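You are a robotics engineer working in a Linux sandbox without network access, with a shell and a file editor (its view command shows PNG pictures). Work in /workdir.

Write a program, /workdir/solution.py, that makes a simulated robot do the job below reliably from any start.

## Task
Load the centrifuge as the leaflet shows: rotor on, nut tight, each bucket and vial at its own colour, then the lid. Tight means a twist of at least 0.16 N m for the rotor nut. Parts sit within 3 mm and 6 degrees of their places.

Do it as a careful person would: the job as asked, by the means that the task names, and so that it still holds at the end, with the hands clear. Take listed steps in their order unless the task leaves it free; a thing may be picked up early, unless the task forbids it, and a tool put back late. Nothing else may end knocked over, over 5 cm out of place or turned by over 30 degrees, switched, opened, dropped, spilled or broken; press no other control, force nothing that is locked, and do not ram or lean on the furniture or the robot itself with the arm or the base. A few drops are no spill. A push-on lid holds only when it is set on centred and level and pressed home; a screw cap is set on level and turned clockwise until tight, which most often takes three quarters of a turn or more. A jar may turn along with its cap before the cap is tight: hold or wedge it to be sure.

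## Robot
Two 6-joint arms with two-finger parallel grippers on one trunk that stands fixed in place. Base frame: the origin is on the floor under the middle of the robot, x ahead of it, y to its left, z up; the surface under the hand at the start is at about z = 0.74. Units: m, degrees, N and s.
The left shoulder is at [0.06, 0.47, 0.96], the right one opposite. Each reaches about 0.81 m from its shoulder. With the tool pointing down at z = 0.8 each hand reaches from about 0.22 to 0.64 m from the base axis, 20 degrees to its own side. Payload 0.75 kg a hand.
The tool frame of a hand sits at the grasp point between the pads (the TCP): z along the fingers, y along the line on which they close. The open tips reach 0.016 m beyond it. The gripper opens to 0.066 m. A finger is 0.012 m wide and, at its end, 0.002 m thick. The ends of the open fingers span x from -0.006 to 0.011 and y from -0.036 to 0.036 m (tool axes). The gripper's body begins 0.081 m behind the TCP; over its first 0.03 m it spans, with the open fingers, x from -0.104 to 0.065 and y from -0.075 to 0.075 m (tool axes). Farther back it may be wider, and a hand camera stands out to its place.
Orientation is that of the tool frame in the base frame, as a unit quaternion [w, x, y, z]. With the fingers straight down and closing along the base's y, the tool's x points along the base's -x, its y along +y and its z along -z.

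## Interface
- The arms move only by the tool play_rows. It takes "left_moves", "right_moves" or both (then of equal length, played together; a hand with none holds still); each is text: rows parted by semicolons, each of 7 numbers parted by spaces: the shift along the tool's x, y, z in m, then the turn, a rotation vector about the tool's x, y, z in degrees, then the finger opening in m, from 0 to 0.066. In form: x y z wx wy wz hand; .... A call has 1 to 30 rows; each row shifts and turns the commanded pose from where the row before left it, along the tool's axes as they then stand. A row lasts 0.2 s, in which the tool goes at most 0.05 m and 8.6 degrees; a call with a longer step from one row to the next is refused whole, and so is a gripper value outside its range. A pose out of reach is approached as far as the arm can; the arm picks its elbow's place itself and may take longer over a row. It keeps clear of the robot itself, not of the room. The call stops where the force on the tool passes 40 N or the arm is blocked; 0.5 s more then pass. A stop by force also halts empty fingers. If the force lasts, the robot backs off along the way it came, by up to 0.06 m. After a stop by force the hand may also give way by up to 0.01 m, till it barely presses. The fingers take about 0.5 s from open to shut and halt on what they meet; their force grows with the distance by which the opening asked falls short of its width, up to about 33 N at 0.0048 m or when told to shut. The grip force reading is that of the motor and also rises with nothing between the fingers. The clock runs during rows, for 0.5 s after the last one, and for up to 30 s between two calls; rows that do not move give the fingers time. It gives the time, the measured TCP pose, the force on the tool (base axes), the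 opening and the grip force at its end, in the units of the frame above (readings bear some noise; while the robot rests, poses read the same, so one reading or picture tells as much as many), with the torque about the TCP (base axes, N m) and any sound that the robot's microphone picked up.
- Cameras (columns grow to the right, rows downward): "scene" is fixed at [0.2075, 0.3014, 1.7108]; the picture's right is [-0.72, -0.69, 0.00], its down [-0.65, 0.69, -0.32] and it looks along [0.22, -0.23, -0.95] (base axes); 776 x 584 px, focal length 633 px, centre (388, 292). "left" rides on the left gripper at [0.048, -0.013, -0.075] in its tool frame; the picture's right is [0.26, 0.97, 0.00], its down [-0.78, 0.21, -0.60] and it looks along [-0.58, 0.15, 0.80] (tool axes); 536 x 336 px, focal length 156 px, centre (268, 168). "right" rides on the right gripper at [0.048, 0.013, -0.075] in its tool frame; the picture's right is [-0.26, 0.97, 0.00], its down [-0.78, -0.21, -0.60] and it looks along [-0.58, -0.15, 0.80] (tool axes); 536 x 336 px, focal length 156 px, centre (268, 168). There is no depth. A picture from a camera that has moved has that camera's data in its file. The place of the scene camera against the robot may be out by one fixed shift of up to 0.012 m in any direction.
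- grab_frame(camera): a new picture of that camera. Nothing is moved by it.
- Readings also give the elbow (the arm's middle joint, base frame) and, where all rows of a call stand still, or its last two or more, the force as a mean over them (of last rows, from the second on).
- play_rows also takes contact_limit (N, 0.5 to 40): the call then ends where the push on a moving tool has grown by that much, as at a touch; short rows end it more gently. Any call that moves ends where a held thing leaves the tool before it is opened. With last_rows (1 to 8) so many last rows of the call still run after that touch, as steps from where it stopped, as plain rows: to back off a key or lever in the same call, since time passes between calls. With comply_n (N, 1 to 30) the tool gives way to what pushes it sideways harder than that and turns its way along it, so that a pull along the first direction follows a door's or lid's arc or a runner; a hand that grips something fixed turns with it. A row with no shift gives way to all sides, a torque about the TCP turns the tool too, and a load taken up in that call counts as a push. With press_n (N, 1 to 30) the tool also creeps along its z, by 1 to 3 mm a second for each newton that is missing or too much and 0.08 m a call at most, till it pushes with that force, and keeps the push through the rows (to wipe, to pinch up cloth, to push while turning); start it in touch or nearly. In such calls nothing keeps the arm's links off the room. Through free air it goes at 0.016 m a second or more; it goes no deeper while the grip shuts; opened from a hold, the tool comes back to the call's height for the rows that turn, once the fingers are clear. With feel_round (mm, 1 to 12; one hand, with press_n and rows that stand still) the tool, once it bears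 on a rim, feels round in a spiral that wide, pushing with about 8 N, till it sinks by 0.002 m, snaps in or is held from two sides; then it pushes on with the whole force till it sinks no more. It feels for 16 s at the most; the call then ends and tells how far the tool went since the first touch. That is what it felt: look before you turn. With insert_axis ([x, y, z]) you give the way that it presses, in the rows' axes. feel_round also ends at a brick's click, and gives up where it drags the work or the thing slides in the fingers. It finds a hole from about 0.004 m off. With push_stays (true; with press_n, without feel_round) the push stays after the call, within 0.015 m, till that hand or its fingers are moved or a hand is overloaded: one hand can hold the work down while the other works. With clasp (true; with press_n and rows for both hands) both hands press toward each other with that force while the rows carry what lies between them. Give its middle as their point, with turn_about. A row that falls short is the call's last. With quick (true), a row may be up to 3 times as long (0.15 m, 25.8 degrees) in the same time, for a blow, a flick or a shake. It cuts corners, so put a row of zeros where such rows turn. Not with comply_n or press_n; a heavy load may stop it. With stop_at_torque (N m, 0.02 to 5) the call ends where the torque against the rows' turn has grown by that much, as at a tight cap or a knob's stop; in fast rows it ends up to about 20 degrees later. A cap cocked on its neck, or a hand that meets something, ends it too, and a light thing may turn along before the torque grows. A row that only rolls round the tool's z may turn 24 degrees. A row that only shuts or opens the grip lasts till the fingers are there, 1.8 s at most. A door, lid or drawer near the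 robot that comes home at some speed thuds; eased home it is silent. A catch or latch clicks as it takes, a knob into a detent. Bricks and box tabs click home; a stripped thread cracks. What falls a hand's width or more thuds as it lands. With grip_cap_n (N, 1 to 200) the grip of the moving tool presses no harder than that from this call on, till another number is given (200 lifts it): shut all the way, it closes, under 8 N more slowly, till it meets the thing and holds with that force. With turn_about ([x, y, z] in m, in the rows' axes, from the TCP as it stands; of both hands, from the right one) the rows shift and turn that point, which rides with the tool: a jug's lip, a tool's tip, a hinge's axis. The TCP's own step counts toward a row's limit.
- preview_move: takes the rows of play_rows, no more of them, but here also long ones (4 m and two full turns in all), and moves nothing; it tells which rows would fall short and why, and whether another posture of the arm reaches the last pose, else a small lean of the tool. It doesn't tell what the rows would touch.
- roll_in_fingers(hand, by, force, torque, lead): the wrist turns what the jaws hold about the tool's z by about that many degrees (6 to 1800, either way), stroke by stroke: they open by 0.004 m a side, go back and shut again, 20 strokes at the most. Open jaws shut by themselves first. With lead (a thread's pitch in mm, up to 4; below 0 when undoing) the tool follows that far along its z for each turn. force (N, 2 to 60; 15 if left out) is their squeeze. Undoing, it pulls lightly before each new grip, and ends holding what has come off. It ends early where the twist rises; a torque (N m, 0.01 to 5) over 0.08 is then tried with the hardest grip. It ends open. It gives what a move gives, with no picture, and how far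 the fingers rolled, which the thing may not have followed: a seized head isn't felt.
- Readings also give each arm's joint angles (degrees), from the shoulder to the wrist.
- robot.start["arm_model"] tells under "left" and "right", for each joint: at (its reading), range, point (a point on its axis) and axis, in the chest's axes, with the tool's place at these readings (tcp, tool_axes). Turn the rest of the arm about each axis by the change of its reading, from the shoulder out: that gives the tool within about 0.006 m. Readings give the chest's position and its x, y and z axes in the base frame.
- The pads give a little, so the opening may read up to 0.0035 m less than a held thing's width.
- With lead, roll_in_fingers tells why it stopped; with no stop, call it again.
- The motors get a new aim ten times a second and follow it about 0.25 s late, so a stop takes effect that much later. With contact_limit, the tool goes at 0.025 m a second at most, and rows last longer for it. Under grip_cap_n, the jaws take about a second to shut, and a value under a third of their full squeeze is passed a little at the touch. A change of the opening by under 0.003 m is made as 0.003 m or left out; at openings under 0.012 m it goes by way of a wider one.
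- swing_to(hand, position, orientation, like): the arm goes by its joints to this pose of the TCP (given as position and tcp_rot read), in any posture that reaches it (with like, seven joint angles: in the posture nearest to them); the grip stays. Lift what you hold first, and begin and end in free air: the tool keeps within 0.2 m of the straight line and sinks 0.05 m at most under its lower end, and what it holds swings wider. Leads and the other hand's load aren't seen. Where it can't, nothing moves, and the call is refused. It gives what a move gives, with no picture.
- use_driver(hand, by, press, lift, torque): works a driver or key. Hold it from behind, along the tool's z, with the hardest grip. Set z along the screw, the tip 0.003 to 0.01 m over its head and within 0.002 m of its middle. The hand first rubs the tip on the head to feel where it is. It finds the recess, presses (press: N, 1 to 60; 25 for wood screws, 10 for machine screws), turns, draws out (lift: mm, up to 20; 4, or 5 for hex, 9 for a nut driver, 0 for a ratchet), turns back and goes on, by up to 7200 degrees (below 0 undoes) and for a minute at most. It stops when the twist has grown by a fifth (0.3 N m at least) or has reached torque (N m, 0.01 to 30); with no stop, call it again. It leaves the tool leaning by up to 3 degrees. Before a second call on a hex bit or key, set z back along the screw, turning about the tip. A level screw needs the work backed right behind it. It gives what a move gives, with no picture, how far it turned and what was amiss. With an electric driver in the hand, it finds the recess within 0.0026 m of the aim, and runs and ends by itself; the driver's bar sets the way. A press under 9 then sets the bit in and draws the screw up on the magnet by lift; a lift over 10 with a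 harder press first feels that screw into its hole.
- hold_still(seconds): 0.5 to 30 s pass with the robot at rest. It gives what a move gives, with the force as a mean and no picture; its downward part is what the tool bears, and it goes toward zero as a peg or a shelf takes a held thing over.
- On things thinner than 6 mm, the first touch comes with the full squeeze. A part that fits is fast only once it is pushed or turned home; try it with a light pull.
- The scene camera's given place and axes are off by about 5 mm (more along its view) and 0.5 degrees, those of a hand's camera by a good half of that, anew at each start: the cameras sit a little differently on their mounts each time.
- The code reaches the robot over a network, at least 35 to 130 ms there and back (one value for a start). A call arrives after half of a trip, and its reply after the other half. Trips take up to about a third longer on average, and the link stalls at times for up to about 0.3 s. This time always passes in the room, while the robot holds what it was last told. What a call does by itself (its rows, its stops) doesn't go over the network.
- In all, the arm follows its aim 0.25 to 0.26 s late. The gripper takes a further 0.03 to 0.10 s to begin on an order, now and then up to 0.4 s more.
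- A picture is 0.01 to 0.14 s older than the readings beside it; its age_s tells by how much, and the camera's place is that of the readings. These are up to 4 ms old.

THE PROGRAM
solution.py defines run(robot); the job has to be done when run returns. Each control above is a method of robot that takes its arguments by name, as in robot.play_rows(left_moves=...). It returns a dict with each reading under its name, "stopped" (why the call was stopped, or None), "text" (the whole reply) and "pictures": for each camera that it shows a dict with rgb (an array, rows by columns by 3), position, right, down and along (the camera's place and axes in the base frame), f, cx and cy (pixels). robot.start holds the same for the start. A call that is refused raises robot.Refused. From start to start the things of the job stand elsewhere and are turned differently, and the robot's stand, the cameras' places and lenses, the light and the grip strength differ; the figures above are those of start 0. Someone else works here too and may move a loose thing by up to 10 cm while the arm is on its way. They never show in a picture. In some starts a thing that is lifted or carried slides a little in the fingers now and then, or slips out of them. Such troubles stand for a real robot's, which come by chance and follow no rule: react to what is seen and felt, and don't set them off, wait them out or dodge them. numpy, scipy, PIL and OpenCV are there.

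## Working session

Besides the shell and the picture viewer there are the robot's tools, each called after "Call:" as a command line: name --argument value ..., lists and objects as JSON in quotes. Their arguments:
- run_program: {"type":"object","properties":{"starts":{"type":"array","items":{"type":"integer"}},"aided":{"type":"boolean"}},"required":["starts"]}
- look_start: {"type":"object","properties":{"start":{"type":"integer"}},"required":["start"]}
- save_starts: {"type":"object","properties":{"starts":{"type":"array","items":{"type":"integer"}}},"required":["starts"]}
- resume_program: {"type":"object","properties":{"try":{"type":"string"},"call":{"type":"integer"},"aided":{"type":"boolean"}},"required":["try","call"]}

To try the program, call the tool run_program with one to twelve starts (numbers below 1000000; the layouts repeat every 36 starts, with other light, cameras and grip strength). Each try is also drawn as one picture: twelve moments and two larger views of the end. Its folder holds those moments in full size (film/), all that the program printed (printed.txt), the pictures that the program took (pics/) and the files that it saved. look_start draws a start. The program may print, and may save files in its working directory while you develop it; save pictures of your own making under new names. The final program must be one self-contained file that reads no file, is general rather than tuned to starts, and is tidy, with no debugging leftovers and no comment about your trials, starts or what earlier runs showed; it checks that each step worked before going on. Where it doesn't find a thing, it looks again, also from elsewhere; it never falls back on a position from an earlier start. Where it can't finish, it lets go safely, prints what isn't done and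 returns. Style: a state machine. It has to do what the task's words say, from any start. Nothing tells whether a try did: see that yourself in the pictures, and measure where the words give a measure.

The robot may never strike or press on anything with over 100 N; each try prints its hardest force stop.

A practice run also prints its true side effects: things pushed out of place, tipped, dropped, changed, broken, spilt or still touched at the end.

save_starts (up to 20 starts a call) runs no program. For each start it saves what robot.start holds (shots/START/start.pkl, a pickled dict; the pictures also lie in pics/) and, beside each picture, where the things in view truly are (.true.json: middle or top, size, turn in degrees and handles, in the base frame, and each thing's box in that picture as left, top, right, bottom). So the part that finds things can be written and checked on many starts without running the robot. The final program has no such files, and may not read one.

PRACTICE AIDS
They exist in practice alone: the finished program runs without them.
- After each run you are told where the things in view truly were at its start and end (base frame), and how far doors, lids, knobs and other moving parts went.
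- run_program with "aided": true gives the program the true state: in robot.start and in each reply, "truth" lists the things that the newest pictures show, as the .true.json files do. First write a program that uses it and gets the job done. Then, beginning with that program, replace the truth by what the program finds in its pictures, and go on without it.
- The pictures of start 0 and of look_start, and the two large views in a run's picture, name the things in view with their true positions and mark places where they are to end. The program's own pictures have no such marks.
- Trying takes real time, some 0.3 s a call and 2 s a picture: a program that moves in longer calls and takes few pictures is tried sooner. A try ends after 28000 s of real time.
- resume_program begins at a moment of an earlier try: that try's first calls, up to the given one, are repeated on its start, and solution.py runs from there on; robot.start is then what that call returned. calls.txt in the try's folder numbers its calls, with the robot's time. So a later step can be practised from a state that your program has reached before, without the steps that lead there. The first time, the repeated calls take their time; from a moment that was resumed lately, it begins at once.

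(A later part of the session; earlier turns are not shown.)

```bash
cd /workdir; cat src/45_search.py src/50_arm.py
```

```text
# ---------------------------------------------------------------- finding parts

SEARCHED = Box((-.27, .26), (-.42, .42), (-1, 1))
SORTS = {RED: [(Bucket, "red"), (Vial, "red")], BLUE: [(Bucket, "blue"), (Vial, "blue")],
         GOLD: [(Nut, None)], DARK: [(Lid, None)]}


def paint_maps(view):
    """How surely each pixel shows each of the PAINTS, from 0 to 1."""
    r, g, b = np.moveaxis(np.log(view.rgb + 8), 2, 0)
    size = int(view.f * .045 / max(view.eye[2] - .04, .08)) | 1
    shade = cv2.morphologyEx(g, cv2.MORPH_CLOSE, np.ones((size, size))) - g
    red = (np.minimum(r - g, r - b) - np.maximum(g - b - .15, 0) - .07) / .5
    blue = (np.minimum(b - g, b - r) - .08) / .3
    gold = (g - b - 3 * np.maximum(abs(r - g - .14) - .2, 0) - .25) / .6
    dark = (shade - 2 * np.maximum(abs(b - r - .12) - .2, 0) - 3 * np.maximum(g - r - .2, 0) - .1) / .25
    return np.clip(np.dstack([red, blue, gold, dark]), 0, 1)


def painted(view, T, patches, corner, shape):
    """The paint maps that patches at pose T would give, in a window of the picture."""
    layers = np.zeros((len(PAINTS), *shape), np.uint8)
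    for paint, strength, points in patches:
        hull = cv2.convexHull(np.int32(np.clip(view.project(outer(T, points)) - corner, -2000, 2000) * 16))
        cv2.fillConvexPoly(layers[PAINTS.index(paint)], hull, 255 * strength, cv2.LINE_8, 4)
    return cv2.GaussianBlur(np.float32(np.moveaxis(layers, 0, 2)) / 255, (0, 0), .8)


def rests(part, level, angle):
    """The poses, turned all ways, in which a part rests on a level at one of its tilts."""
    count = 16 if angle else 12 if part.keyed else 1
    for k in range(count):
        R = rz(k * (2 if angle else 1) * np.pi / count) @ ry(angle)
        yield pose(EZ * (level - (part.points @ R[2]).min()), R)


def in_rack(part):
    holes = RACK_HOLES[part.kind][2] if part.kind in RACK_HOLES else ()
    return not part.lying and part.T[2, 3] > TABLE / 2 and any(norm(part.T[:2, 3] - at) < .008 for at in holes)


def plausible(part, kit):
    """Whether the part could truly rest where it is put."""
    if in_rack(part):
        return True
    X = outer(part.T, np.vstack([part.points * k for k in (1, (1, 1, .35), (.6, .6, .35), (.3, .3, .35))]))
    if SEARCHED.distance(part.middle) > 0 or min(solid.distance(X).min() for solid in kit.solids[1:]) < -.006:
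        return False
    beyond_board = max(abs(part.middle[:2]) - BOARD.high[:2])
    return beyond_board < .004 + .2 * part.radius if X[:, 2].min() > TABLE / 2 else beyond_board > -.5 * part.radius * (not part.flat)


class Search:
    """Explains the coloured blobs of a view as parts, one after the other."""

    def __init__(self, view, kit, known):
        self.view, self.kit, self.maps = view, kit, paint_maps(view)
        view.blockers = [body for body in view.blockers if not isinstance(body, (Part, Kit))] + [kit]
        for part in known:
            self.take(part)

    def take(self, part):
        """Count what a part shows as explained, and what lies behind it as hidden."""
        cover = painted(self.view, part.T, part.patches(), 0, self.maps.shape[:2])
        self.maps[cv2.dilate(cover, np.ones((3, 3))) > .03] = 0
        self.view.blockers.append(part)

    def window(self, corner, shape, level):
        """A window of the paint maps, and which of its pixels see down to a level."""
        maps = cv2.warpAffine(self.maps, np.float32(np.c_[np.eye(2), -corner]), shape[::-1], flags=cv2.INTER_NEAREST)
        pixels = corner + np.moveaxis(np.mgrid[:shape[0]:2, :shape[1]:2][::-1], 0, 2) + .5
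        seen = self.view.sees(self.view.on_level(pixels, level).reshape(-1, 3)).reshape(pixels.shape[:2])
        seen = np.maximum(seen.repeat(2, 0).repeat(2, 1), maps[..., :-1].max(2) > .5)
        return maps * seen[..., None], np.float32(seen)

    def guesses(self, pixel, sort, colour):
        """For each way to rest, the pose in which a part best explains the paint near a pixel."""
        view, model = self.view, sort(None, colour)
        patches = model.patches()
        centre = np.mean([points.mean(0) for _, _, points in patches], 0)
        scale = view.f / max(inner(view.T, view.on_level(pixel, .03))[2], .05) * (1 + norm(pixel - view.centre) / view.f / 3)
        half = int(min(max(norm(points - centre).max() for _, _, points in patches) * scale + 3, 100))
        corner = np.int32(pixel) - 2 * half
        maps, seen = self.window(corner, (4 * half,) * 2, centre[2])
        for level, angle in itertools.product((0, TABLE), model.tilts):
            best = (0, None)
            for T in rests(model, level, angle):
                middle = outer(T, centre)
                cover = painted(view, shifted(T, view.on_level(pixel, middle[2]) - middle), patches, corner + half, (2 * half,) * 2)
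                overlap = np.maximum(cv2.matchTemplate(maps, cover, cv2.TM_CCORR), 0)
                expected = cv2.matchTemplate(seen, (cover ** 2).sum(2), cv2.TM_CCORR) + .05 * (cover ** 2).sum() + 1
                gains = np.where(overlap > .25 * expected, overlap ** 2 / expected, 0)
                _, gain, _, at = cv2.minMaxLoc(gains)
                if gain > best[0]:
                    part = sort(shifted(T, view.on_level(pixel + at - half, middle[2]) - middle), colour)
                    best = (gain, part) if plausible(part, self.kit) else best
            if best[1]:
                yield best

    def verified(self, gain, part):
        """Fit a guess by its edges, and tell how well it stands up."""
        view = self.view
        pixel_size = norm(part.middle - view.eye) / view.f
        fit = align(view, loose=part, loose_cov=part.freedom(1.5 * pixel_size, 7 * DEG))
        hits, samples = fit.hits[1], fit.samples[1]
        shown = view.sees(outer(part.T, part.points[-20:]), part).mean()
        part.detail = shown * hits / max(samples, 1) / pixel_size
        part.dbg = gain, hits, samples, shown
        if hits < max(.5 * samples, 10) or gain < 15 or shown < .3 or not plausible(part, self.kit):
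            return 0
        return hits - .6 * (samples - hits) + 2 * np.sqrt(gain)

    def blobs(self, paint, level=.5, areas=(0, np.inf)):
        """The middles of a paint's blobs, the largest first; areas limits their true size."""
        view = self.view
        _, _, stats, centres = cv2.connectedComponentsWithStats(np.uint8(self.maps[..., PAINTS.index(paint)] > level))
        X, pixels = view.on_level(centres, .03), stats[:, cv2.CC_STAT_AREA]
        area = pixels * inner(view.T, X)[:, 2] ** 3 / norm(X - view.eye) / view.f ** 2
        good = (pixels >= 14) & (SEARCHED.distance(X) < .03) & (area > areas[0]) & (area < areas[1])
        return [centres[k] for k in 1 + np.argsort(-pixels[1:]) if good[k]]

    def explain(self, pixel, sorts):
        """The best part for the paint at a pixel, with its score."""
        guesses = [guess for sort in sorts for guess in self.guesses(pixel, *sort)]
        guesses = [guess for guess in guesses if guess[0] > .6 * max(gain for gain, _ in guesses)]
        return max(((self.verified(*guess), guess[1]) for guess in guesses), key=lambda pair: pair[0], default=(0, None))

    def find_single(self, sort, pixels, enough):
        best = (0, None)
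        for pixel in pixels:
            best = max(best, self.explain(pixel, [(sort, None)]), key=lambda pair: pair[0])
            if best[0] > enough:
                break
        if best[1]:
            self.take(best[1])
        return [best[1]] if best[1] else []

    def find_all(self, paint):
        found, tried = [], []
        while True:
            pixel = next((p for p in self.blobs(paint) if all(norm(p - q) > 1 for q in tried)), None)
            if pixel is None:
                return found
            tried.append(pixel)
            score, part = self.explain(pixel, SORTS[paint])
            if score > 0:
                found.append(part)
                self.take(part)

    def find(self):
        by_side = lambda pixels, side: sorted(pixels, key=lambda p: norm(self.view.on_level(p, .03)[:2] - (.1, .22 * side)))
        found = self.find_single(Rotor, by_side(self.blobs(RED, .25), -1), 100)
        found += self.find_all(RED) + self.find_all(BLUE) + self.find_single(Nut, self.blobs(GOLD), 30)
        return found + self.find_single(Lid, by_side(self.blobs(DARK, .4, (.00025, .0016)), 1), 80)


# ---------------------------------------------------------------- the arms

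UPPER_ARM, FOREARM, HAND = np.hypot(.06, .3), .3, .2
ELBOW_OFFSET = np.arctan2(.06, .3)
JOINT_RANGE = np.array([(-170, 170), (-100, 68), (14, 172), (-168, 168), (8, 122), (-168, 168)]) * DEG
WIDEST = .066
PAD = np.array([.0027, 0, .0095])

# Sections of a finger: z, lowest and highest x, nearest and farthest y from its gripping face.
FINGER = np.array([(.0155, -.0021, .0074, 0, .0027), (-.03, -.0185, .017, .0045, .0216),
                   (-.038, -.0213, .0265, .0053, .028), (-.048, -.025, .0305, .0063, .028),
                   (-.06, -.025, .025, .0063, .028), (-.08, -.017, .023, .0063, .04)])
GRIPPER_BOXES = (((-.016, .023), (-.076, .076), (-.103, -.08)), ((.045, .067), (-.024, .024), (-.094, -.069)),
                 ((-.106, -.052), (-.025, .025), (-.14, -.1)), ((-.032, .03), (-.035, .035), (-.21, -.11)))


def finger_points(sections, opening, side):
    return np.array([(x, side * (y + opening / 2), z) for z, x0, x1, y0, y1 in sections
                     for x, y in itertools.product((x0, (x0 + x1) / 2, x1), (y0, y1))])


def gripper_points(opening):
    """Points on the gripper in the tool's frame, and the gap that each should keep from things."""
    levels = np.array([.0155, .008, 0, -.009, -.019, -.03, -.038, -.048, -.06, -.07])
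    sections = np.transpose([np.interp(-levels, -FINGER[:, 0], column) for column in FINGER.T])
    groups = [finger_points(sections, opening, side) for side in (-1, 1)]
    for box in GRIPPER_BOXES:
        groups.append(list(itertools.product(*(np.linspace(a, b, int((b - a) / .03) + 2) for a, b in box))))
    points = np.vstack(groups)
    return points, np.interp(-points[:, 2], (-.0155, .03, .09), (0, .003, .007))


class Fingers(Body):
    faint, sample_pixels = 6.0, 2.0

    def __init__(self, T, opening):
        super().__init__(T)
        self.opening = opening
        self.solids = [Hull(finger_points(sections, opening, side), .0008)
                       for side in (-1, 1) for sections in (FINGER[:2], FINGER[1:])]
        self.solids.append(Box((-.03, .023), (-.076, .076), (-.103, -.06)))

    def edges(self, eye):
        front, back, heel = (.0074, 0, .0155), (-.0021, 0, .0155), (-.02, .0049, -.0345)
        rows = []
        for a, b in ((front, back), (back, heel), ((.0074, .0027, .0155), (.0126, .0131, -.0095))):
            for side in (-1, 1):
                ends = (np.array([a, b, (0, .003, 0)]) + [0, self.opening / 2, 0]) * [1, side, 1]
                rows.append(line(*ends[:2], unit(ends[2] - ends[:2].mean(0)), DARK, .001))
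        return np.vstack(rows)


def forward(q):
    """The tool's pose and the elbow's place, from the shoulder."""
    fore = rz(q[0]) @ ry(q[1] + q[2])
    elbow = (rz(q[0]) @ ry(q[1] + ELBOW_OFFSET))[:, 2] * UPPER_ARM
    R = fore @ rz(q[3]) @ ry(q[4]) @ rz(q[5])
    return pose(elbow + fore[:, 2] * FOREARM + R[:, 2] * HAND, R), elbow


def backward(T):
    """Joint angles for one or many tool poses from the shoulder, and how far out the wrist is."""
    R = T[..., :3, :3]
    wrist = T[..., :3, 3] - R[..., 2] * HAND
    d = norm(wrist)
    turn, lean = np.arctan2(wrist[..., 1], wrist[..., 0]), np.arctan2(norm(wrist[..., :2]), wrist[..., 2])
    a = np.arccos(np.clip((UPPER_ARM ** 2 + d * d - FOREARM ** 2) / (2 * UPPER_ARM * d), -1, 1))
    b = np.arccos(np.clip((FOREARM ** 2 + d * d - UPPER_ARM ** 2) / (2 * FOREARM * d), -1, 1))
    c, s, cf, sf = np.cos(turn), np.sin(turn), np.cos(lean + b), np.sin(lean + b)
    M = np.stack([np.stack(axis, -1) for axis in ((c * cf, s * cf, -sf), (-s, c, 0 * c), (c * sf, s * sf, cf))], -2) @ R
    return np.stack([turn, lean - a - ELBOW_OFFSET, a + b + ELBOW_OFFSET, np.arctan2(M[..., 1, 2], M[..., 0, 2]),
                     np.arccos(np.clip(M[..., 2, 2], -1, 1)), np.arctan2(M[..., 2, 1], -M[..., 2, 0])], -1), d


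def quaternion_matrix(q):
    q = unit(np.array(q, float))
    return rot(unit(q[1:]) * 2 * np.arctan2(norm(q[1:]), q[0]))


def matrix_quaternion(R):
    v = rotvec(R)
    return [np.cos(norm(v) / 2), *(unit(v) * np.sin(norm(v) / 2))]


class Setback(Exception):
    """A step did not work as it should have."""


class Arm:
    """One arm: its commands, its readings, and a running estimate of how they differ from the truth."""
    OFFSETS, SAG, BASE, DRIFT = slice(0, 6), slice(6, 9), slice(9, 15), slice(15, 21)
    DRIFT_COV = variances([.002] * 3, [.5 * DEG] * 3)
    # For each joint: its finest step, the scatter of its stops, and how fast its bias changes on the way.
    FINE = np.array([.03, .1, .12, .1, .08, .15]) * DEG
    SCATTER = np.array([.04, .2, .3, .22, .25, .2]) * DEG
    WANDER = np.array([.12, 1, 1, .9, .8, .6]) * DEG

    def __init__(self, robot, side):
        self.robot, self.side = robot, side
        self.sign = 1 if side == "left" else -1
        self.shoulder = pose(np.add(robot.start["chest position"], (.06, .47 * self.sign, 0)))
        self.mount = pose((.048, -.013 * self.sign, -.075), rz(-14.84 * DEG * self.sign) @ ry(-36.62 * DEG) @ rz(90 * DEG))
        self.base = pose()
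        self.errors = np.zeros(21)
        self.cov = variances(np.array([.7, 1, 1.5, 2, 2, 3]) * DEG, [2 * DEG] * 3, [.009] * 3, [.5 * DEG] * 3, [0] * 6)
        self.cov[self.DRIFT, self.DRIFT] = self.DRIFT_COV
        self.friction = np.c_[np.zeros(6), np.ones(6)]
        self.friction_cov = np.array([variances(3 * scatter, .35) for scatter in self.SCATTER])
        self.q = None
        self.read(robot.start)
        self.start_afresh()
        self.grip = WIDEST

    # Readings and the true pose

    def read(self, reply):
        side = self.side
        self.reading = pose(reply[side + "_position"], quaternion_matrix(reply[side + "_tcp_rot"]))
        self.opening = reply[side + "_opening"]
        self.force, self.torque = np.array(reply[side + "_ft_force"]), np.array(reply[side + "_ft_torque"])
        q = np.array(reply[side + "_joint angles"])[[0, 1, 3, 4, 5, 6]] * DEG
        q *= np.where([1, 0, 0, 1, 0, 1], -self.sign, 1)
        # The joint readings are coarser than the tool's position: refine them by it.
        T = forward(q)[0]
        J = np.transpose([gap(T, forward(q + 1e-6 * e)[0])[:3] / 1e-6 for e in np.eye(6)])
        q += np.linalg.lstsq(J, inner(self.shoulder, self.reading[:3, 3]) - T[:3, 3], rcond=.05)[0]
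        if self.q is not None:
            keep = np.ones(21)
            keep[self.DRIFT] = np.exp(-norm((q - self.q) * [1, 1, .6, .5, .5, .4]) / 1.5 - .003)
            self.errors *= keep
            self.cov *= np.outer(keep, keep)
            self.cov[self.DRIFT, self.DRIFT] += (1 - keep[-1] ** 2) * self.DRIFT_COV
        self.q = q

    def bend(self, q, errors):
        """True joint angles less their readings."""
        T, elbow = forward(q)
        out = rz(q[0])[:, 0]
        wrist = T[:3, 3] - T[:3, 2] * HAND
        hand = wrist + .5 * HAND * T[:3, 2]
        loads = np.array([hand @ out - .5, (hand - elbow) @ out - .3, (hand - wrist) @ out * np.cos(q[3])])
        bend = errors[self.OFFSETS].copy()
        bend[[1, 2, 4]] += errors[self.SAG] * loads / .5
        return bend

    def root(self, errors):
        return nudged(self.base @ self.shoulder, errors[self.BASE])

    def tool_at(self, q, errors):
        return nudged(self.root(errors) @ forward(q + self.bend(q, errors))[0], errors[self.DRIFT])

    @property
    def tool(self):
        """The best estimate of the tool's true pose."""
        return self.tool_at(self.q, self.errors)

    def postures(self, T):
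        """True joint angles and the wrist's distance from the shoulder, for one or many tool poses."""
        return backward(inverse(self.root(self.errors)) @ T)

    def joints_for(self, T):
        """What the joints read when the tool is truly at T."""
        true = self.postures(nudged(T, -self.errors[self.DRIFT]))[0]
        return true - self.bend(true - self.bend(true, self.errors), self.errors)

    # Seeing

    def picture(self, bodies):
        view = View(self.robot.grab_frame(camera=self.side)["pictures"][self.side])
        view.T = self.tool @ self.mount
        view.blockers = [Fingers(self.tool, self.opening), *bodies]
        return view

    def calibrate_mount(self):
        """Find how the camera sits on the gripper, from the fingers in its picture."""
        view = self.picture([])
        view.T, view.blockers = self.mount, []
        fit = align(view, [Fingers(pose(), self.opening)], variances([.003] * 3, [.003] * 3))
        if fit.hits[0] > .5 * fit.samples[0]:
            self.mount = view.T
            return True
        return False

    def camera_uncertainty(self):
        camera = self.tool @ self.mount
        H = np.transpose([gap(camera, self.tool_at(self.q, self.errors + 1e-6 * e) @ self.mount) / 1e-6 for e in np.eye(21)])
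        return H, H @ self.cov @ H.T + variances([.0003] * 3, [.1 * DEG] * 3)

    def learn(self, view, fit):
        """Take in where a picture was found to be taken from."""
        H, prior = self.camera_uncertainty()
        gain = self.cov @ H.T @ np.linalg.inv(prior)
        self.errors += gain @ fit.step[:6]
        self.cov -= gain @ (prior - fit.cov[:6, :6]) @ gain.T
        self.errors[self.DRIFT] += gap(self.tool, view.T @ inverse(self.mount)) * .7

    # Moving

    def friction_terms(self, q):
        """How each joint's reading less its aim depends on its bias and on its slack."""
        widths = np.array([.14, .25 + 1.1 * norm(forward(q)[0][:2, 3]), .45, .12, .15, .1]) * DEG
        return np.c_[np.ones(6), -self.lead * widths]

    def play(self, aims, grip=None, **options):
        """Command a run of joint aims, one a row or more if they lie far apart."""
        self.grip = self.grip if grip is None else grip
        rows = []
        for aim in aims:
            target = forward(aim)[0]
            step = gap(self.command, target)
            start, n = self.command, int(max(norm(step[:3]) / .045, norm(step[3:]) / (8 * DEG))) + 1
            for k in range(1, n + 1):
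                before, self.command = self.command, nudged(start, step * k / n)
                row = inverse(before) @ self.command
                rows.append(" ".join(f"{x:.6f}" for x in (*row[:3, 3], *rotvec(row[:3, :3]) / DEG, self.grip)))
        for first in range(0, len(rows), 30):
            reply = self.robot.play_rows(**{self.side + "_moves": "; ".join(rows[first:first + 30])}, **options)
            self.read(reply)
            if reply["stopped"]:
                self.start_afresh()
                raise Setback(f"the {self.side} arm was stopped: {reply['stopped']}")

    def start_afresh(self):
        """After a stop or a swing the command is the measured pose."""
        self.command, self.lead = inverse(self.shoulder) @ self.reading, np.zeros(6)
        self.friction_cov[:, 0, 0] += self.SCATTER ** 2

    def follow(self, path, grip=None, free=True):
        """Bring the joint readings along a path, leading each joint by its slack in the way it has to go."""
        before, aims, way = self.q, [], abs(path[-1] - self.q).max()
        for q in path:
            self.lead = np.clip(self.lead + (q - before) / self.FINE, -1, 1)
            terms = self.friction_terms(q)
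            aims.append(q - (terms * self.friction).sum(1))
            aims[-1][2] = max(aims[-1][2], ELBOW_OFFSET + 9 * DEG)
            before = q
        self.play(aims, grip)
        self.friction_cov[:, 0, 0] += (self.WANDER * (min(way, .6) + .08)) ** 2
        if free:
            spread = np.einsum("jab,jb->ja", self.friction_cov, terms)
            gain = spread / ((spread * terms).sum(1) + (self.SCATTER * (1 + 2 * min(way, .5))) ** 2)[:, None]
            self.friction += gain * (self.q - aims[-1] - (terms * self.friction).sum(1))[:, None]
            self.friction[:, 1] = np.clip(self.friction[:, 1], .2, 2.2)
            self.friction_cov -= gain[:, :, None] * spread[:, None]

    def move(self, *poses, pace=.01, grip=None, free=True):
        """Go straight through true tool poses; free says that the tool ends touching nothing."""
        path, start = [], self.tool
        for end in poses:
            step = gap(start, end)
            n = int(max(norm(step[:3]) / pace, norm(step[3:]) / (5 * DEG))) + 1
            path += [self.joints_for(nudged(start, step * k / n)) for k in (*range(1, n + 1), n)]
            start = end
        self.follow(path, grip, free)

    def sweep(self, *poses, grip=None):
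        """Go through true tool poses by the joints."""
        path, start = [], self.q
        for end in map(self.joints_for, poses):
            n = int(max(norm(gap(forward(start)[0], forward(end)[0])[:3]) / .03, abs(end - start).max() / (7 * DEG))) + 1
            path += [start + (end - start) * k / n for k in (*range(1, n + 1), n)]
            start = end
        self.follow(path, grip)

    def set_grip(self, opening, **options):
        self.play([backward(self.command)[0]] * 2, opening, **options)

    def swing(self, T):
        """Go to a pose in the robot's own frame by the robot's own way."""
        self.read(self.robot.swing_to(hand=self.side, position=list(T[:3, 3]), orientation=matrix_quaternion(T[:3, :3])))
        self.start_afresh()

    @property
    def rest(self):
        return pose((.3, .46 * self.sign, 1.05), ry(np.pi))
```

```bash
cd /workdir; cat src/60_plan.py src/70_cell.py build.py exp/harness.py exp/e1.py exp/e3.py exp/e4.py exp/e5.py exp/e7.py exp/e9.py
```

```text
# ---------------------------------------------------------------- planning

LEANS = np.arange(-60, 66, 7.5) * DEG
HEADINGS = np.arange(36) * 10 * DEG
HOVER = .035
SURROUNDINGS = (Box((-.3, .9), (-1, 1), (-.1, TABLE)), Box((-.05, .6), (-.7, -.315), (-.1, .07)),
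                Box((.27, .9), (-1, 1), (-.1, .4)))
# The tool's orientations on a part, in that part's frame, for every lean and heading.
HOLDS = np.array([[rz(h) @ ry(np.pi - lean) for h in HEADINGS] for lean in LEANS])

Grasp = namedtuple("Grasp", "arm hold opening target")


def holds_on(part):
    T = np.tile(np.eye(4), (*HOLDS.shape[:2], 1, 1))
    T[..., :3, :3], T[..., :3, 3] = HOLDS, EZ * part.grip_height - HOLDS @ PAD
    return T


def room(X, bodies):
    """Distance of points from the bodies and the surroundings."""
    out = np.min([solid.distance(X) for solid in SURROUNDINGS], 0)
    for body in bodies:
        near = np.ones(out.shape, bool) if isinstance(body, Kit) else norm(X - body.middle) < body.radius + .06
        out[near] = np.minimum(out[near], body.distance(X[near]))
    return out


def strain(arm, T):
    """How awkward tool poses are for an arm: infinite where it cannot take them or rise from them."""
    q, stretch = arm.postures(T)
    raised = T.copy()
    raised[..., 2, 3] += HOVER
    cost = (np.maximum(stretch - .55, 0) / .025) ** 2 + (np.maximum(25 * DEG - q[..., 4], 0) / (12 * DEG)) ** 2
    cost += (q[..., 3] / 1.2) ** 2 + (q[..., 5] / 2) ** 2 + (np.maximum(.3 - stretch, 0) / .04) ** 2
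    within = ((q > JOINT_RANGE[:, 0]) & (q < JOINT_RANGE[:, 1])).all(-1)
    return np.where(within & (stretch < .596) & (arm.postures(raised)[1] < .601), cost, np.inf)


def hold_costs(arms, part, T, bodies, plays):
    """For a part at T, the cost of every hold with every arm, and the opening that goes with it."""
    tools = T @ holds_on(part)
    strains = np.array([strain(arm, tools) for arm in arms])
    usable = np.isfinite(strains).any(0) & (tools[..., 2, 2] < -.3)
    costs, openings = np.full(usable.shape, np.inf), np.zeros(usable.shape)
    for play in plays:
        todo = usable & (costs > 1.5)
        points, margins = gripper_points(part.width + 2 * play)
        X = points @ np.swapaxes(tools[todo][:, :3, :3], 1, 2) + tools[todo][:, None, :3, 3]
        space = room(X, bodies)
        if part.radius > part.width:
            space = np.minimum(space, part.solids[0].distance(inner(T, X)))
        spare = (space - margins).min(1)
        cost = np.where(spare > 0, 3 * np.maximum(1 - spare / .004, 0) ** 2 + 2 * (1 - play / plays[0]), np.inf)
        openings[todo] = np.where(cost < costs[todo], part.width + 2 * play, openings[todo])
        costs[todo] = np.minimum(cost, costs[todo])
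    leaning = (np.where(LEANS < 0, LEANS * 1.5, LEANS - 10 * DEG) / (35 * DEG)) ** 2
    return strains + costs + leaning[:, None], openings


# ---------------------------------------------------------------- the work cell

class Cell:
    """The arms, the kit and the parts as they are known, with the moves that all steps share."""

    def __init__(self, robot):
        self.robot, self.kit, self.parts = robot, Kit(), []
        self.arms = [Arm(robot, side) for side in ("left", "right")]
        self.held, self.in_hand, self.active = None, None, None

    def bodies(self, *but):
        return [self.kit] + [part for part in self.parts if part not in but]

    def landmarks(self):
        return [self.kit] + [part for part in self.parts if part.placed and part.kind == "rotor"]

    def look(self, arm, part=None, cov=None):
        """Take a picture with a hand, place it on the kit, and refine the pose of one part in it."""
        if self.held:
            self.held.T = arm.tool @ self.in_hand
        view = arm.picture(self.bodies())
        before, start = part and part.T, view.T
        fit = align(view, [body for body in self.landmarks() if body is not part], arm.camera_uncertainty()[1], part, cov)
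        if fit.hits[0] >= max(25, .3 * fit.samples[0]):
            arm.learn(view, fit)
        else:
            view.T = start
        view.blockers[0].T = view.T @ inverse(arm.mount)
        return view, fit

    def look_in_hand(self, arm, view, slide=.001, swing=2 * DEG):
        """Measure how the held part sits in the fingers."""
        part, tool = self.held, view.T @ inverse(arm.mount)
        part.T = tool @ self.in_hand
        R, pad = tool[:3, :3], outer(tool, PAD)
        twist = lambda axis: np.r_[np.cross(axis, part.T[:3, 3] - pad), axis]
        spread = np.array([np.r_[R[:, 0], 0, 0, 0] * slide, np.r_[R[:, 2], 0, 0, 0] * slide, np.r_[R[:, 1], 0, 0, 0] * .0005,
                           twist(R[:, 1]) * swing, twist(np.cross(R[:, 1], part.T[:3, 2])) * .7 * DEG,
                           twist(part.T[:3, 2]) * (2 * DEG if part.keyed else 0)])
        fit = align(view, loose=part, loose_cov=spread.T @ spread)
        self.in_hand = inverse(tool) @ part.T
        return fit

    def clearance(self, arm, tools):
        points = gripper_points(arm.grip if not self.held else arm.opening)[0]
        if self.held:
            points = np.vstack([points, outer(self.in_hand, self.held.points)])
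        return room(np.array([outer(T, points) for T in tools]), self.bodies(self.held)).min(1)

    def raised(self, arm, T, level):
        """T lifted to a level, and drawn toward the shoulder as far as the arm's reach demands."""
        T = shifted(T, EZ * max(level - T[2, 3], 0))
        wrist = T[:3, 3] - T[:3, 2] * HAND - arm.root(arm.errors)[:3, 3]
        excess = norm(wrist[:2]) - np.sqrt(.595 ** 2 - wrist[2] ** 2)
        return shifted(T, -unit(wrist * [1, 1, 0]) * max(excess, 0))

    def travel(self, arm, goal, grip=None):
        """Go to a pose through free air, no higher than it takes to keep clear of things."""
        root, best = arm.root(arm.errors), None
        for level in np.arange(.03, .31, .03):
            stops = [arm.tool, self.raised(arm, arm.tool, level), self.raised(arm, goal, level), goal]
            qs = arm.postures(np.array(stops))[0]
            spare = []
            for k, (a, b) in enumerate(zip(qs, qs[1:])):
                gaps = self.clearance(arm, [root @ forward(a + t * (b - a))[0] for t in np.linspace(0, 1, 25 if k == 1 else 7)])
                spare.append(gaps.min() - min(.028, (gaps[0] - .002, .028, gaps[-1] - .002)[k]))
            if best is None or min(spare) > best[0] + .002:
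                best = min(spare), stops
            if min(spare) >= 0:
                break
        stops = best[1]
        vias = [T for T, before in zip(stops[1:3], stops) if min(norm(gap(before, T)), norm(gap(T, goal))) > .006]
        arm.sweep(*vias, goal, grip=grip)
"""build.py [lib] [--ck runs/X/ck_N.pkl] [extra.py ...] : joins src/*.py into solution.py (with experiments appended) and lib.py"""
import glob,sys,base64,zlib
src=''.join(open(f).read() for f in sorted(glob.glob('/workdir/src/*.py')))
open('/workdir/tools/lib.py','w').write(src)
a=sys.argv[1:]
if a[:1]==['lib']: sys.exit()
ck=None
if '--ck' in a:
    i=a.index('--ck'); ck=base64.b64encode(zlib.compress(open(a[i+1],'rb').read())).decode(); del a[i:i+2]
if a: src+='\n\nCK=%r\n'%ck
for f in a: src+='\n\n'+open(f).read()
open('/workdir/solution.py','w').write(src)
import pickle
np.set_printoptions(precision=2, suppress=True, linewidth=200)
class Rec:
    def __init__(s, robot):
        s._r, s.log, s.start, s.Refused = robot, [], robot.start, robot.Refused
        s.f = open('log.pkl', 'wb'); pickle.dump(('start', {}, robot.start), s.f); s.n = 0; s.last = robot.start
    def __getattr__(s, name):
        def call(**k):
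            r = getattr(s._r, name)(**k); s.n += 1
            if 'time' in r: s.last = r
            pickle.dump((name, k, r, s.n), s.f); s.f.flush(); return r
        return call
def overlay(v,bodies,k=2,box=None,gamma=.8):
    im=cv2.resize((255*np.clip(v.rgb/255,0,1)**gamma).astype(np.uint8),None,fx=k,fy=k,interpolation=cv2.INTER_CUBIC)
    for i,b in enumerate(bodies):
        for u in (v.project(v.edges_of(b)[:,:3])+.5)*k-.5:
            if abs(u).max()<1e4: cv2.circle(im,(int(u[0]*16),int(u[1]*16)),8,[(255,255,0),(0,255,255),(255,0,255)][min(i,2)],-1,cv2.LINE_AA,4)
    return im
VIEWS=open('views.pkl','wb')
def dbg(rec,v,bodies,tag=''):
    pickle.dump(dict(n=rec.n,tag=tag,T=v.T,bodies=[(type(b).__name__,getattr(b,'colour',None),b.T,getattr(b,'opening',None)) for b in bodies],
       blockers=[(type(b).__name__,getattr(b,'colour',None),b.T,getattr(b,'opening',None)) for b in v.blockers]),VIEWS); VIEWS.flush()
KINDS={'rotor':Rotor,'nut':Nut,'bucket':Bucket,'vial':Vial,'lid':Lid}
def true_parts(things):
    b=[t for t in things if 'white centri' in t['name']][0]; R=rz((b['yaw']+90)*DEG)
    K=pose(np.r_[b['centre'][:2],.75]-R@[.0225,0,0],R); out=[]
    for t in things:
        n=t['name'].split()
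        if n[-1] in KINDS and 'size' in t:
            p=KINDS[n[-1]](None,n[0] if n[0] in COLOURS else None); p.info=t
            c=inner(K,np.array(t['centre'])); R=rz((t['yaw']+90)*DEG-heading(K)) if n[-1]=='rotor' else np.eye(3)
            p.T=pose(c-R[:,2]*p.height/2,R); out.append(p)
    return out
def setup(robot):
    rec=Rec(robot); c=Cell(rec)
    for a in c.arms: a.swing(a.rest)
    r=rec.grab_frame(camera='scene'); v=View(r['pictures']['scene']); base=find_kit(v,c.kit)
    tr=r['truth']; tr=tr['things'] if isinstance(tr,dict) else tr
    c.parts=true_parts(tr)
    for a in c.arms:
        a.base=base; m=a.mount; print(a.side,'mount',a.calibrate_mount(),gap(m,a.mount)*1000)
    return rec,c
import io,base64,zlib
def ck(rec,obj):
    class P(pickle.Pickler):
        def persistent_id(s,o):
            if o is rec: return 'robot'
            if isinstance(o,type) and o.__module__==Kit.__module__: return 'cls:'+o.__name__
    with open('ck_%d.pkl'%rec.n,'wb') as f: P(f).dump((rec.n,obj))
    print('CHECKPOINT',rec.n)
def unck(robot):
    rec=Rec(robot)
    class U(pickle.Unpickler):
        def persistent_load(s,i): return rec if i=='robot' else globals()[i[4:]]
    rec.n,obj=U(io.BytesIO(zlib.decompress(base64.b64decode(CK)))).load(); rec.n0=rec.n
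    return rec,obj
import builtins
TRACE=open('trace.txt','w')
def print(*a,**k): builtins.print(*a,**k,file=TRACE,flush=True)
def st(rec,a,tag,T=None):
    e=gap(T,a.tool) if T is not None else np.zeros(6)
    print('%3d %-9s err'%(rec.n,tag),(e[:3]*1000).round(1),(e[3:]/DEG).round(1),'tr',(a.friction[:,0]/DEG).round(1),a.friction[:3,1].round(1),'F',a.force,'op',a.opening)
def look(rec,c,a,part=None,cov=None,tag=''):
    t0=a.tool; p0=part.T if part else None
    v,f=c.look(a,part,cov); e=gap(t0,a.tool)
    s='%3d  look %d/%d d'%(rec.n,f.hits[0],f.samples[0])+str((e[:3]*1000).round(1))+str((e[3:]/DEG).round(1))+' sd'+str((np.sqrt(np.diag(f.cov))[:3]*1000).round(1))
    if part: s+=' part %d/%d '%(f.hits[1],f.samples[1])+str((gap(p0,part.T)[:3]*1000).round(1))+' %.1f'%(gap(p0,part.T)[5]/DEG)
    if c.held and c.held is not part:
        h0=c.in_hand; f=c.look_in_hand(a,v); e=gap(h0,c.in_hand); s+=' held %d/%d '%(f.hits[1],f.samples[1])+str((e[:3]*1000).round(1))+str((e[3:]/DEG).round(1))
    print(s); dbg(rec,v,c.landmarks()+[p for p in (part,c.held) if p],tag)
def best(c,p,G,arms,up=0):
    O=c.bodies(p); A,op=hold_costs(arms,p,p.T,O,(.007,.003)); B,_=hold_costs(arms,p,shifted(G,EZ*up),O,(.003,)); H=holds_on(p)
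    if p.turns:
        B2=np.roll(B,18,2); C=A+np.minimum(B,B2); i=np.unravel_index(np.argmin(C),C.shape); tgt=G if B[i]<=B2[i] else G@pose(R=rz(np.pi))
    else:
        C=A+B.min(2)[...,None]; i=np.unravel_index(np.argmin(C),C.shape); k=np.argmin(B[i[:2]]); tgt=G@pose(R=rz(HEADINGS[k]-HEADINGS[i[2]]))
    assert np.isfinite(C[i])
    print('##',p,arms[i[0]].side,'lean',LEANS[i[1]]/DEG,'cost',C[i].round(1))
    return Grasp(arms[i[0]],H[i[1:]],op[i[1:]],tgt)
def pick(rec,c,p,g):
    a=g.arm
    if c.active not in(None,a): c.travel(c.active,c.active.base@c.active.rest)
    c.active=a
    cov=lambda s:variances([s,s,.0003],[.002,.002,.05 if p.turns else 0])
    c.travel(a,shifted(p.T@g.hold,EZ*.05),grip=g.opening+.01); look(rec,c,a,p,cov(.004))
    T=shifted(p.T@g.hold,EZ*.022); a.move(T,grip=g.opening); st(rec,a,'above',T); look(rec,c,a,p,cov(.002))
    T=p.T@g.hold; a.move(T,pace=.006); st(rec,a,'down',T); look(rec,c,a,p,cov(.001))
    T=p.T@g.hold
    if norm(gap(T,a.tool)[:3])>.001: a.move(T,pace=.006); st(rec,a,'down2',T)
    a.set_grip(0); st(rec,a,'shut',T); look(rec,c,a,p,cov(.002))
    c.held,c.in_hand=p,inverse(a.tool)@p.T; print('    hold err',gap(inverse(g.hold),c.in_hand)*1000)
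    T=shifted(a.tool,EZ*.045); a.move(T,pace=.006); st(rec,a,'lift',T); look(rec,c,a,tag='held')
def place(rec,c,p,g,entry,rest=0.,off=(0,0,0),tries=4,deep=.008):
    a=g.arm; at=lambda h:shifted(g.target,EZ*h+off)@inverse(c.in_hand)
    c.travel(a,at(entry+.035)); st(rec,a,'hover',at(entry+.035)); look(rec,c,a)
    if hasattr(g.target,'x'): pass
    for t in range(tries):
        for h in(.018,.011,.005):
            T=at(entry+h); a.move(T,pace=.005); st(rec,a,'h%.3f'%h,T)
            if h!=.011: look(rec,c,a)
        T=at(entry-deep); a.move(T,pace=.004,free=False); st(rec,a,'in',T); look(rec,c,a); e=gap(g.target,p.T); print('    part at',e[:3]*1000,tilt(p.T)/DEG)
        if e[2]<entry-deep/2: break
        a.move(at(entry+.025))
    else: return False
    T=at(rest); a.move(T,pace=.004,free=False); st(rec,a,'down',T); look(rec,c,a); print('    part at',gap(g.target,p.T)*1000); return True
def release(rec,c,p,g):
    a=g.arm; a.set_grip(p.width+.008); c.held=None; p.placed=True; p.T=g.target
    T=shifted(a.tool,EZ*.04); a.move(T); st(rec,a,'up',T); look(rec,c,a,p,variances([.002]*3,[.02,.02,.03 if p.turns else 0])); print('    ends at',gap(g.target,p.T)*1000)
def get(c,k,col=None): return [p for p in c.parts if p.kind==k and p.colour==col and not p.placed][0]
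def strokes(rec,c,p,g,caps,pitch=.001):
    a=g.arm; base=pose((*SPINDLE,p.T[2,3]))
    cost=hold_costs([a],p,base,c.bodies(p),(.004,))[0][0]
    ok=cost<8; i=np.argmax(ok.sum(1)-abs(LEANS)*6); print('arc',ok.sum(1),LEANS[i]/DEG)
    mid=np.argmin(cost[i]); lo=hi=0
    while ok[i,(mid+hi+1)%36] and hi<6: hi+=1
    while ok[i,(mid+lo-1)%36] and lo>-6: lo-=1
    H=holds_on(p)[i,mid]; print(lo,hi)
    at=lambda k,dz=0:pose((*SPINDLE,p.T[2,3]+dz),rz(k*10*DEG))@H
    if c.held:
        a.set_grip(.034); c.held=None; a.move(shifted(a.tool,EZ*.02)); a.move(at(lo,.02))
        look(rec,c,a,p,variances([.001,.001,.003],[0,0,0])); print('nut',(p.T[:3,3]-[*SPINDLE,SEAT+.024])*1000)
    for s,cap in enumerate(caps):
        a.move(*[at(k) for k in np.linspace(lo,hi,4)[1:]]); st(rec,a,'back',at(hi))
        look(rec,c,a,p,variances([.0005,.0005,.001],[0,0,0]))
        if norm(gap(at(hi),a.tool)[:3])>.002: a.move(at(hi)); st(rec,a,'fix',at(hi))
        a.set_grip(0,grip_cap_n=cap); t0=a.tool; q0=a.torque
        path=[]
        for k in np.arange(hi,lo-.1,-.5): path.append(a.joints_for(at(k,-(hi-k)/36*pitch)))
        a.follow(path+path[-1:],free=False); st(rec,a,'turn',at(lo)); q1=a.torque
        ff=rec.last[a.side+'_finger_force']; snd=[(k,v) for k,v in rec.last.items() if not k.startswith(('left','right','chest')) and k not in('text','pictures','truth','time')]
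        turned_=gap(t0,a.tool)[5]/DEG
        a.set_grip(.034); look(rec,c,a,p,variances([.0005,.0005,.001],[0,0,0]))
        print('STROKE',s,'turn %.1f'%turned_,'tq',q0,q1,'ff',ff,snd,'nut',(p.T[:3,3]-[*SPINDLE,SEAT+.024])*1000)
        if s%3==2: ck(rec,(c,p,g))
def run(robot):
    if CK: rec,(c,p,g)=unck(robot)
    else:
        rec,c=setup(robot)
        p=get(c,'rotor'); g=best(c,p,pose((*SPINDLE,SEAT)),c.arms); pick(rec,c,p,g); assert place(rec,c,p,g,.019); release(rec,c,p,g); ck(rec,(c,p,g))
        p=get(c,'rotor nut'); g=best(c,p,pose((*SPINDLE,SEAT+.024)),c.arms); pick(rec,c,p,g); place(rec,c,p,g,.011,.002,tries=2); ck(rec,(c,p,g))
    strokes(rec,c,p,g,[8]*9+[12,12,16,16,24,24,200,200,200])
def get(c,k,col=None): return [p for p in c.parts if p.kind==k and p.colour==col and not p.placed]
def stage(rec,c,p,G):
    S=pose((-.125,0,0)); g=None
    good=[a for a in c.arms if np.isfinite(hold_costs([a],p,shifted(G,EZ*.005),c.bodies(p),(.003,))[0]).any()]
    g=best(c,p,S,c.arms,.001); pick(rec,c,p,g); a=g.arm; at=lambda h:shifted(g.target,EZ*h)@inverse(c.in_hand)
    c.travel(a,at(.03)); look(rec,c,a); a.move(at(.01)); a.move(at(-.001),pace=.004,free=False); st(rec,a,'set',at(0)); release(rec,c,p,g); p.placed=False
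def run(robot):
    rec,(c,p,g)=unck(robot); rotor=c.parts[0]
    for a in c.arms:
        if not hasattr(a,'friction'): a.friction=np.c_[a.trail,np.ones(6)]; a.friction_cov=np.array([variances(3*s,.35) for s in a.SCATTER])
    for kind,z,entry,up in (('bucket',.066,.035,.005),('vial',.069,.043,.003)):
      for col,at in Rotor.holes:
        look(rec,c,c.active,rotor,variances([.0003,.0003,.0001],[0,0,.04]))
        G=pose((*outer(rotor.T,[*at,0])[:2],z))
        if any(q.placed and q.kind==kind and norm(q.T[:2,3]-G[:2,3])<.01 for q in c.parts): continue
        for t,p in enumerate(get(c,kind,col)*2):
            if t==len(get(c,kind,col)): stage(rec,c,p,G)
            try: g=best(c,p,G,c.arms,up)
            except AssertionError: print('no plan',p,at); continue
            pick(rec,c,p,g); ok=place(rec,c,p,g,entry,up,tries=4)
            if not ok: print('FAILED'); return
            release(rec,c,p,g); ck(rec,(c,p,g)); break
def get(c,k,col=None): return [p for p in c.parts if p.kind==k and p.colour==col and not p.placed]
def viewpoint(c,a,X,dist,lean):
    T=np.tile(np.eye(4),(36,1,1)); T[:,:3,:3]=HOLDS[np.argmin(abs(LEANS-lean*DEG))]
    T[:,:3,3]=X-T[:,:3,:3]@(a.mount[:3,3]+a.mount[:3,2]*dist)
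    cost=strain(a,T)+np.where(c.clearance(a,T)>.015,0,np.inf); assert np.isfinite(cost).any()
    return T[np.argmin(cost)]
def run(robot):
    rec,c=setup(robot); a=c.arms[0]; c.active=a
    for X in ([-.1,.2,.03],[-.17,.18,.02],get(c,'lid')[0].middle):
        for dist,lean in((.17,-15),(.15,0),(.16,30)):
            try: T=viewpoint(c,a,np.array(X),dist,lean)
            except AssertionError: print('none'); continue
            c.travel(a,T); look(rec,c,a)
    ck(rec,c)
    p=min([p for p in get(c,'vial','red')+get(c,'vial','blue') if not p.info['tilt']],key=lambda p:p.T[0,3]); home=p.T
    g=best(c,p,home,[a],.002); pick(rec,c,p,g)
    c.travel(a,shifted(a.tool,[.1,0,.1])); look(rec,c,a)
    c.travel(a,shifted(g.target,EZ*.02)@inverse(c.in_hand)); look(rec,c,a); a.move(g.target@inverse(c.in_hand),pace=.004,free=False); release(rec,c,p,g); p.placed=False
    ck(rec,c)
    p=get(c,'lid')[0]; g=best(c,p,pose((*SPINDLE,LEDGE)),[a],.002); pick(rec,c,p,g); ck(rec,(c,p,g))
    place(rec,c,p,g,.006,-.003,tries=1,deep=.004); release(rec,c,p,g)
def viewpoint(c,a,X,dist,leans):
    best=(np.inf,None)
    for lean in leans:
        T=np.tile(np.eye(4),(36,1,1)); T[:,:3,:3]=HOLDS[np.argmin(abs(LEANS-lean*DEG))]
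        T[:,:3,3]=X-T[:,:3,:3]@(a.mount[:3,3]+a.mount[:3,2]*dist)
        pts=gripper_points(.066)[0]; body=np.array([Box((-1,.16),(-1,1),(0,.925)).distance(inner(a.base,outer(t,pts))).min() for t in T])
        cost=strain(a,T)+np.where((c.clearance(a,T)>.02)&(body>0),0,np.inf)+abs(lean-leans[0])/10
        if cost.min()<best[0]: best=cost.min(),T[np.argmin(cost)]
    return best[1]
def run(robot):
    rec=Rec(robot); c=Cell(rec)
    for a in c.arms: a.swing(a.rest)
    r=rec.grab_frame(camera='scene'); v=View(r['pictures']['scene']); base=find_kit(v,c.kit)
    tr=r['truth']; tr=tr['things'] if isinstance(tr,dict) else tr
    c.parts=true_parts(tr)
    if base is None: print('NO KIT'); return
    v.blockers=[c.kit]; dbg(rec,v,[c.kit],'scene')
    for a in c.arms:
        a.base=base; print(a.side,'mount',a.calibrate_mount())
    for a,Xs in zip(c.arms,([[-.11,.19,.03],[.08,.22,.03]],[[-.1,-.2,.03],[.08,-.2,.02]])):
        Xs=[(np.array(X),.22) for X in Xs]+[(p.middle*[1,1,0]+[0,0,.01],.16) for p in c.parts if p.info['tilt']>10 and p.T[1,3]*a.sign>0]
        for X,d in Xs:
            T=viewpoint(c,a,X,d,(-7,0,-15,15,-30,30))
            if T is None: print('none'); continue
            c.travel(a,T); look(rec,c,a)
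        c.travel(a,a.base@a.rest)
```

```bash
cd /workdir; cat tools/dv.py tools/data.py tools/det.py tools/mont.py; ls; ls runs | tail -30
```

```text
import sys,pickle,json,time
sys.path.insert(0,'/workdir/tools')
from lib import *
import lib
from mont import mont
from geo import truth,start
np.set_printoptions(precision=2,suppress=True,linewidth=200)
def kit_true(s):
    b=[t for t in truth(s) if 'white centri' in t['name']][0]; R=rz((b['yaw']+90)*DEG)
    return pose(np.r_[b['centre'][:2],.75]-R@[.0225,0,0],R)
def overlay(v,bodies,k=1,box=None,gamma=.8,pts=None):
    im=cv2.resize((255*np.clip(v.rgb/255,0,1)**gamma).astype(np.uint8),None,fx=k,fy=k,interpolation=cv2.INTER_CUBIC)
    P=[v.project(v.edges_of(b)[:,:3]) for b in bodies]+([pts] if pts is not None else [])
    for i,U in enumerate(P):
        for u in (U+.5)*k-.5:
            if abs(u).max()<1e4: cv2.circle(im,(int(u[0]*16),int(u[1]*16)),8 if k<3 else 14,[(255,255,0),(0,255,255),(255,0,255)][min(i,2)],-1,cv2.LINE_AA,4)
    if box is not None:
        x0,y0,x1,y1=[int(b) for b in box]; out=np.zeros(((y1-y0)*k,(x1-x0)*k,3),np.uint8); c=im[max(0,y0*k):max(0,y1*k),max(0,x0*k):max(0,x1*k)]
        out[max(0,-y0*k):max(0,-y0*k)+c.shape[0],max(0,-x0*k):max(0,-x0*k)+c.shape[1]]=c; im=out
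    return im
KINDS={'rotor':Rotor,'nut':Nut,'bucket':Bucket,'vial':Vial,'lid':Lid}
def true_parts(things,K):
    out=[]
    for t in things:
        n=t['name'].split()
        if n[-1] in KINDS and 'size' in t:
            p=KINDS[n[-1]](None,n[0] if n[0] in COLOURS else None); p.info=t
            c=inner(K,np.array(t['centre'])); R=rz((t['yaw']+90)*DEG-heading(K)) if n[-1]=='rotor' else np.eye(3)
            p.T=pose(c-R[:,2]*p.height/2,R); out.append(p)
    return out
class Fake:
    class Refused(Exception): pass
    def __init__(s,st): s.start=st
def load(path):
    out=[]
    with open(path,'rb') as f:
        while True:
            try: out.append(pickle.load(f))
            except Exception: return out
def loadlog(run):
    L=load(f'/workdir/runs/{run}/log.pkl'); return {(e[3] if len(e)>3 else i):e for i,e in enumerate(L)}
def mk(d):
    n,col,T,op=d
    if n=='Kit': return Kit()
    if n=='Fingers': return Fingers(T,op)
    return getattr(lib,n)(T,col)
def getview(L,d):
    v=View(list(L[d['n']][2]['pictures'].values())[0]); v.T=d['T']; v.blockers=[mk(b) for b in d['blockers']]
    bs=[]
    for b in d['bodies']:
        same=[x for x,y in zip(v.blockers,d['blockers']) if y[0]==b[0] and np.allclose(y[2],b[2])]
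        bs.append(same[0] if same else mk(b))
    return v,bs
def show(run,ns,k=2,box=(140,20,400,230),cols=3,marks=True,out='view/a.png',gamma=.8):
    L=loadlog(run); V={d['n']:d for d in load(f'/workdir/runs/{run}/views.pkl')}; ims=[]
    for n in ns:
        if n in V: v,bs=getview(L,V[n])
        else: v,bs=View(list(L[n][2]['pictures'].values())[0]),[]
        ims.append(overlay(v,bs if marks else [],k,box,gamma))
    mont(ims,cols,'/workdir/'+out,ns)
def loadck(run,n):
    class U(pickle.Unpickler):
        def persistent_load(s,i): return None if i=='robot' else getattr(lib,i[4:])
    return U(open(f'/workdir/runs/{run}/ck_{n}.pkl','rb')).load()[1]
from dv import *
import glob
RUNS=sorted(r.split('/')[-1] for r in glob.glob('/workdir/runs/01[78]_start*'))
def loadrun(run):
    L=loadlog(run); V=load(f'/workdir/runs/{run}/views.pkl'); s=int(run.split('start')[1])%36
    return s,true_parts(truth(s),kit_true(s)),[getview(L,d)[0] for d in V],L,V
if __name__=='__main__':
    ims=[]
    for run in RUNS[:12]:
        s,parts,views,L,V=loadrun(run); v=views[0]
        xs,ys=np.meshgrid(np.arange(.3,-.28,-.0015),np.arange(.44,-.44,-.0015),indexing='ij')
        ims.append(cv2.remap(v.rgb,np.float32(v.project(np.stack([xs,ys,0*xs],-1))),None,cv2.INTER_LINEAR).clip(0,255).astype(np.uint8))
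    mont(ims,3,'../view/a.png',RUNS)
from data import *
from multiprocessing import Pool
VI=eval(sys.argv[1]); cv2.setNumThreads(1)
def one(run):
    s,parts,views,L,V=loadrun(run); kit=Kit(); out=[]
    for vi,v in list(enumerate(views))[VI]:
        vis=[q for q in parts if v.sees(outer(q.T,q.points[-20:]) if q.info['tilt']<10 else q.middle[None],[b for b in v.blockers if isinstance(b,Part) and norm(b.middle-q.middle)<.012][0] if vi else None).mean()>.8 and (vi==0 or norm(q.middle-v.eye)<.3)]
        t=time.time(); F=Search(v,kit,[]).find(); t=time.time()-t; used=set(); msg=[]; errs=[0]
        for p in F:
            c=[q for q in parts if str(q)==str(p) and norm(q.middle-p.middle)<.02]; d='%.0f %d/%d %.1f d%.0f'%(*p.dbg,p.detail)
            if not c: msg.append('FALSE %s %s at %s'%(p,d,(p.middle*1000).round())); continue
            q=c[0]; used.add(q); e=(p.middle-q.middle)*1000; errs.append(norm(e))
            if norm(e)>6 or abs(tilt(p.T)/DEG-q.info['tilt'])>15: msg.append('%s e%s t%.0f/%d %s'%(p,e.round(),tilt(p.T)/DEG,q.info['tilt'],d))
        miss=[str(q) for q in vis if q not in used]
        if miss or msg or t>5: out.append('%s %d %.1fs med %.1f miss %s %s'%(run[-3:],vi,t,np.median(errs),miss,'; '.join(msg)))
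    return out
for o in Pool(2).map(one,RUNS if len(sys.argv)<3 else [r for r in RUNS if r[-3:] in sys.argv[2:]]):
    for l in o: print(l[:330])
import sys, numpy as np
from PIL import Image, ImageDraw
def mont(ims, cols, out, labels=None, scale=1):
    ims=[Image.fromarray(np.ascontiguousarray(i)) if isinstance(i,np.ndarray) else i for i in ims]
    if scale!=1: ims=[i.resize((int(i.width*scale),int(i.height*scale)),Image.BICUBIC) for i in ims]
    w=max(i.width for i in ims);h=max(i.height for i in ims)
    rows=(len(ims)+cols-1)//cols
    M=Image.new('RGB',(w*cols,h*rows))
    for k,i in enumerate(ims):
        i=i.convert('RGB').copy()
        ImageDraw.Draw(i).text((3,3),str(labels[k] if labels else k),fill='yellow')
        M.paste(i,((k%cols)*w,(k//cols)*h))
    M.save(out)
if __name__=='__main__':
    mont([Image.open(f) for f in sys.argv[3:]],int(sys.argv[1]),sys.argv[2],[f.split('/')[-1] for f in sys.argv[3:]])
ba1.pkl
ba2.pkl
build.py
exp
pics
runs
shots
solution.py
src
start0
tools
view
010_start7
011_start7
012_start7
013_start7
014_start7
015_start24
015_start3
016_start3
017_start108
017_start109
017_start110
017_start111
017_start112
017_start113
017_start114
017_start115
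017_start116
017_start117
017_start118
017_start119
018_start121
018_start123
018_start127
018_start131
018_start132
018_start134
018_start135
018_start137
018_start141
018_start143
```

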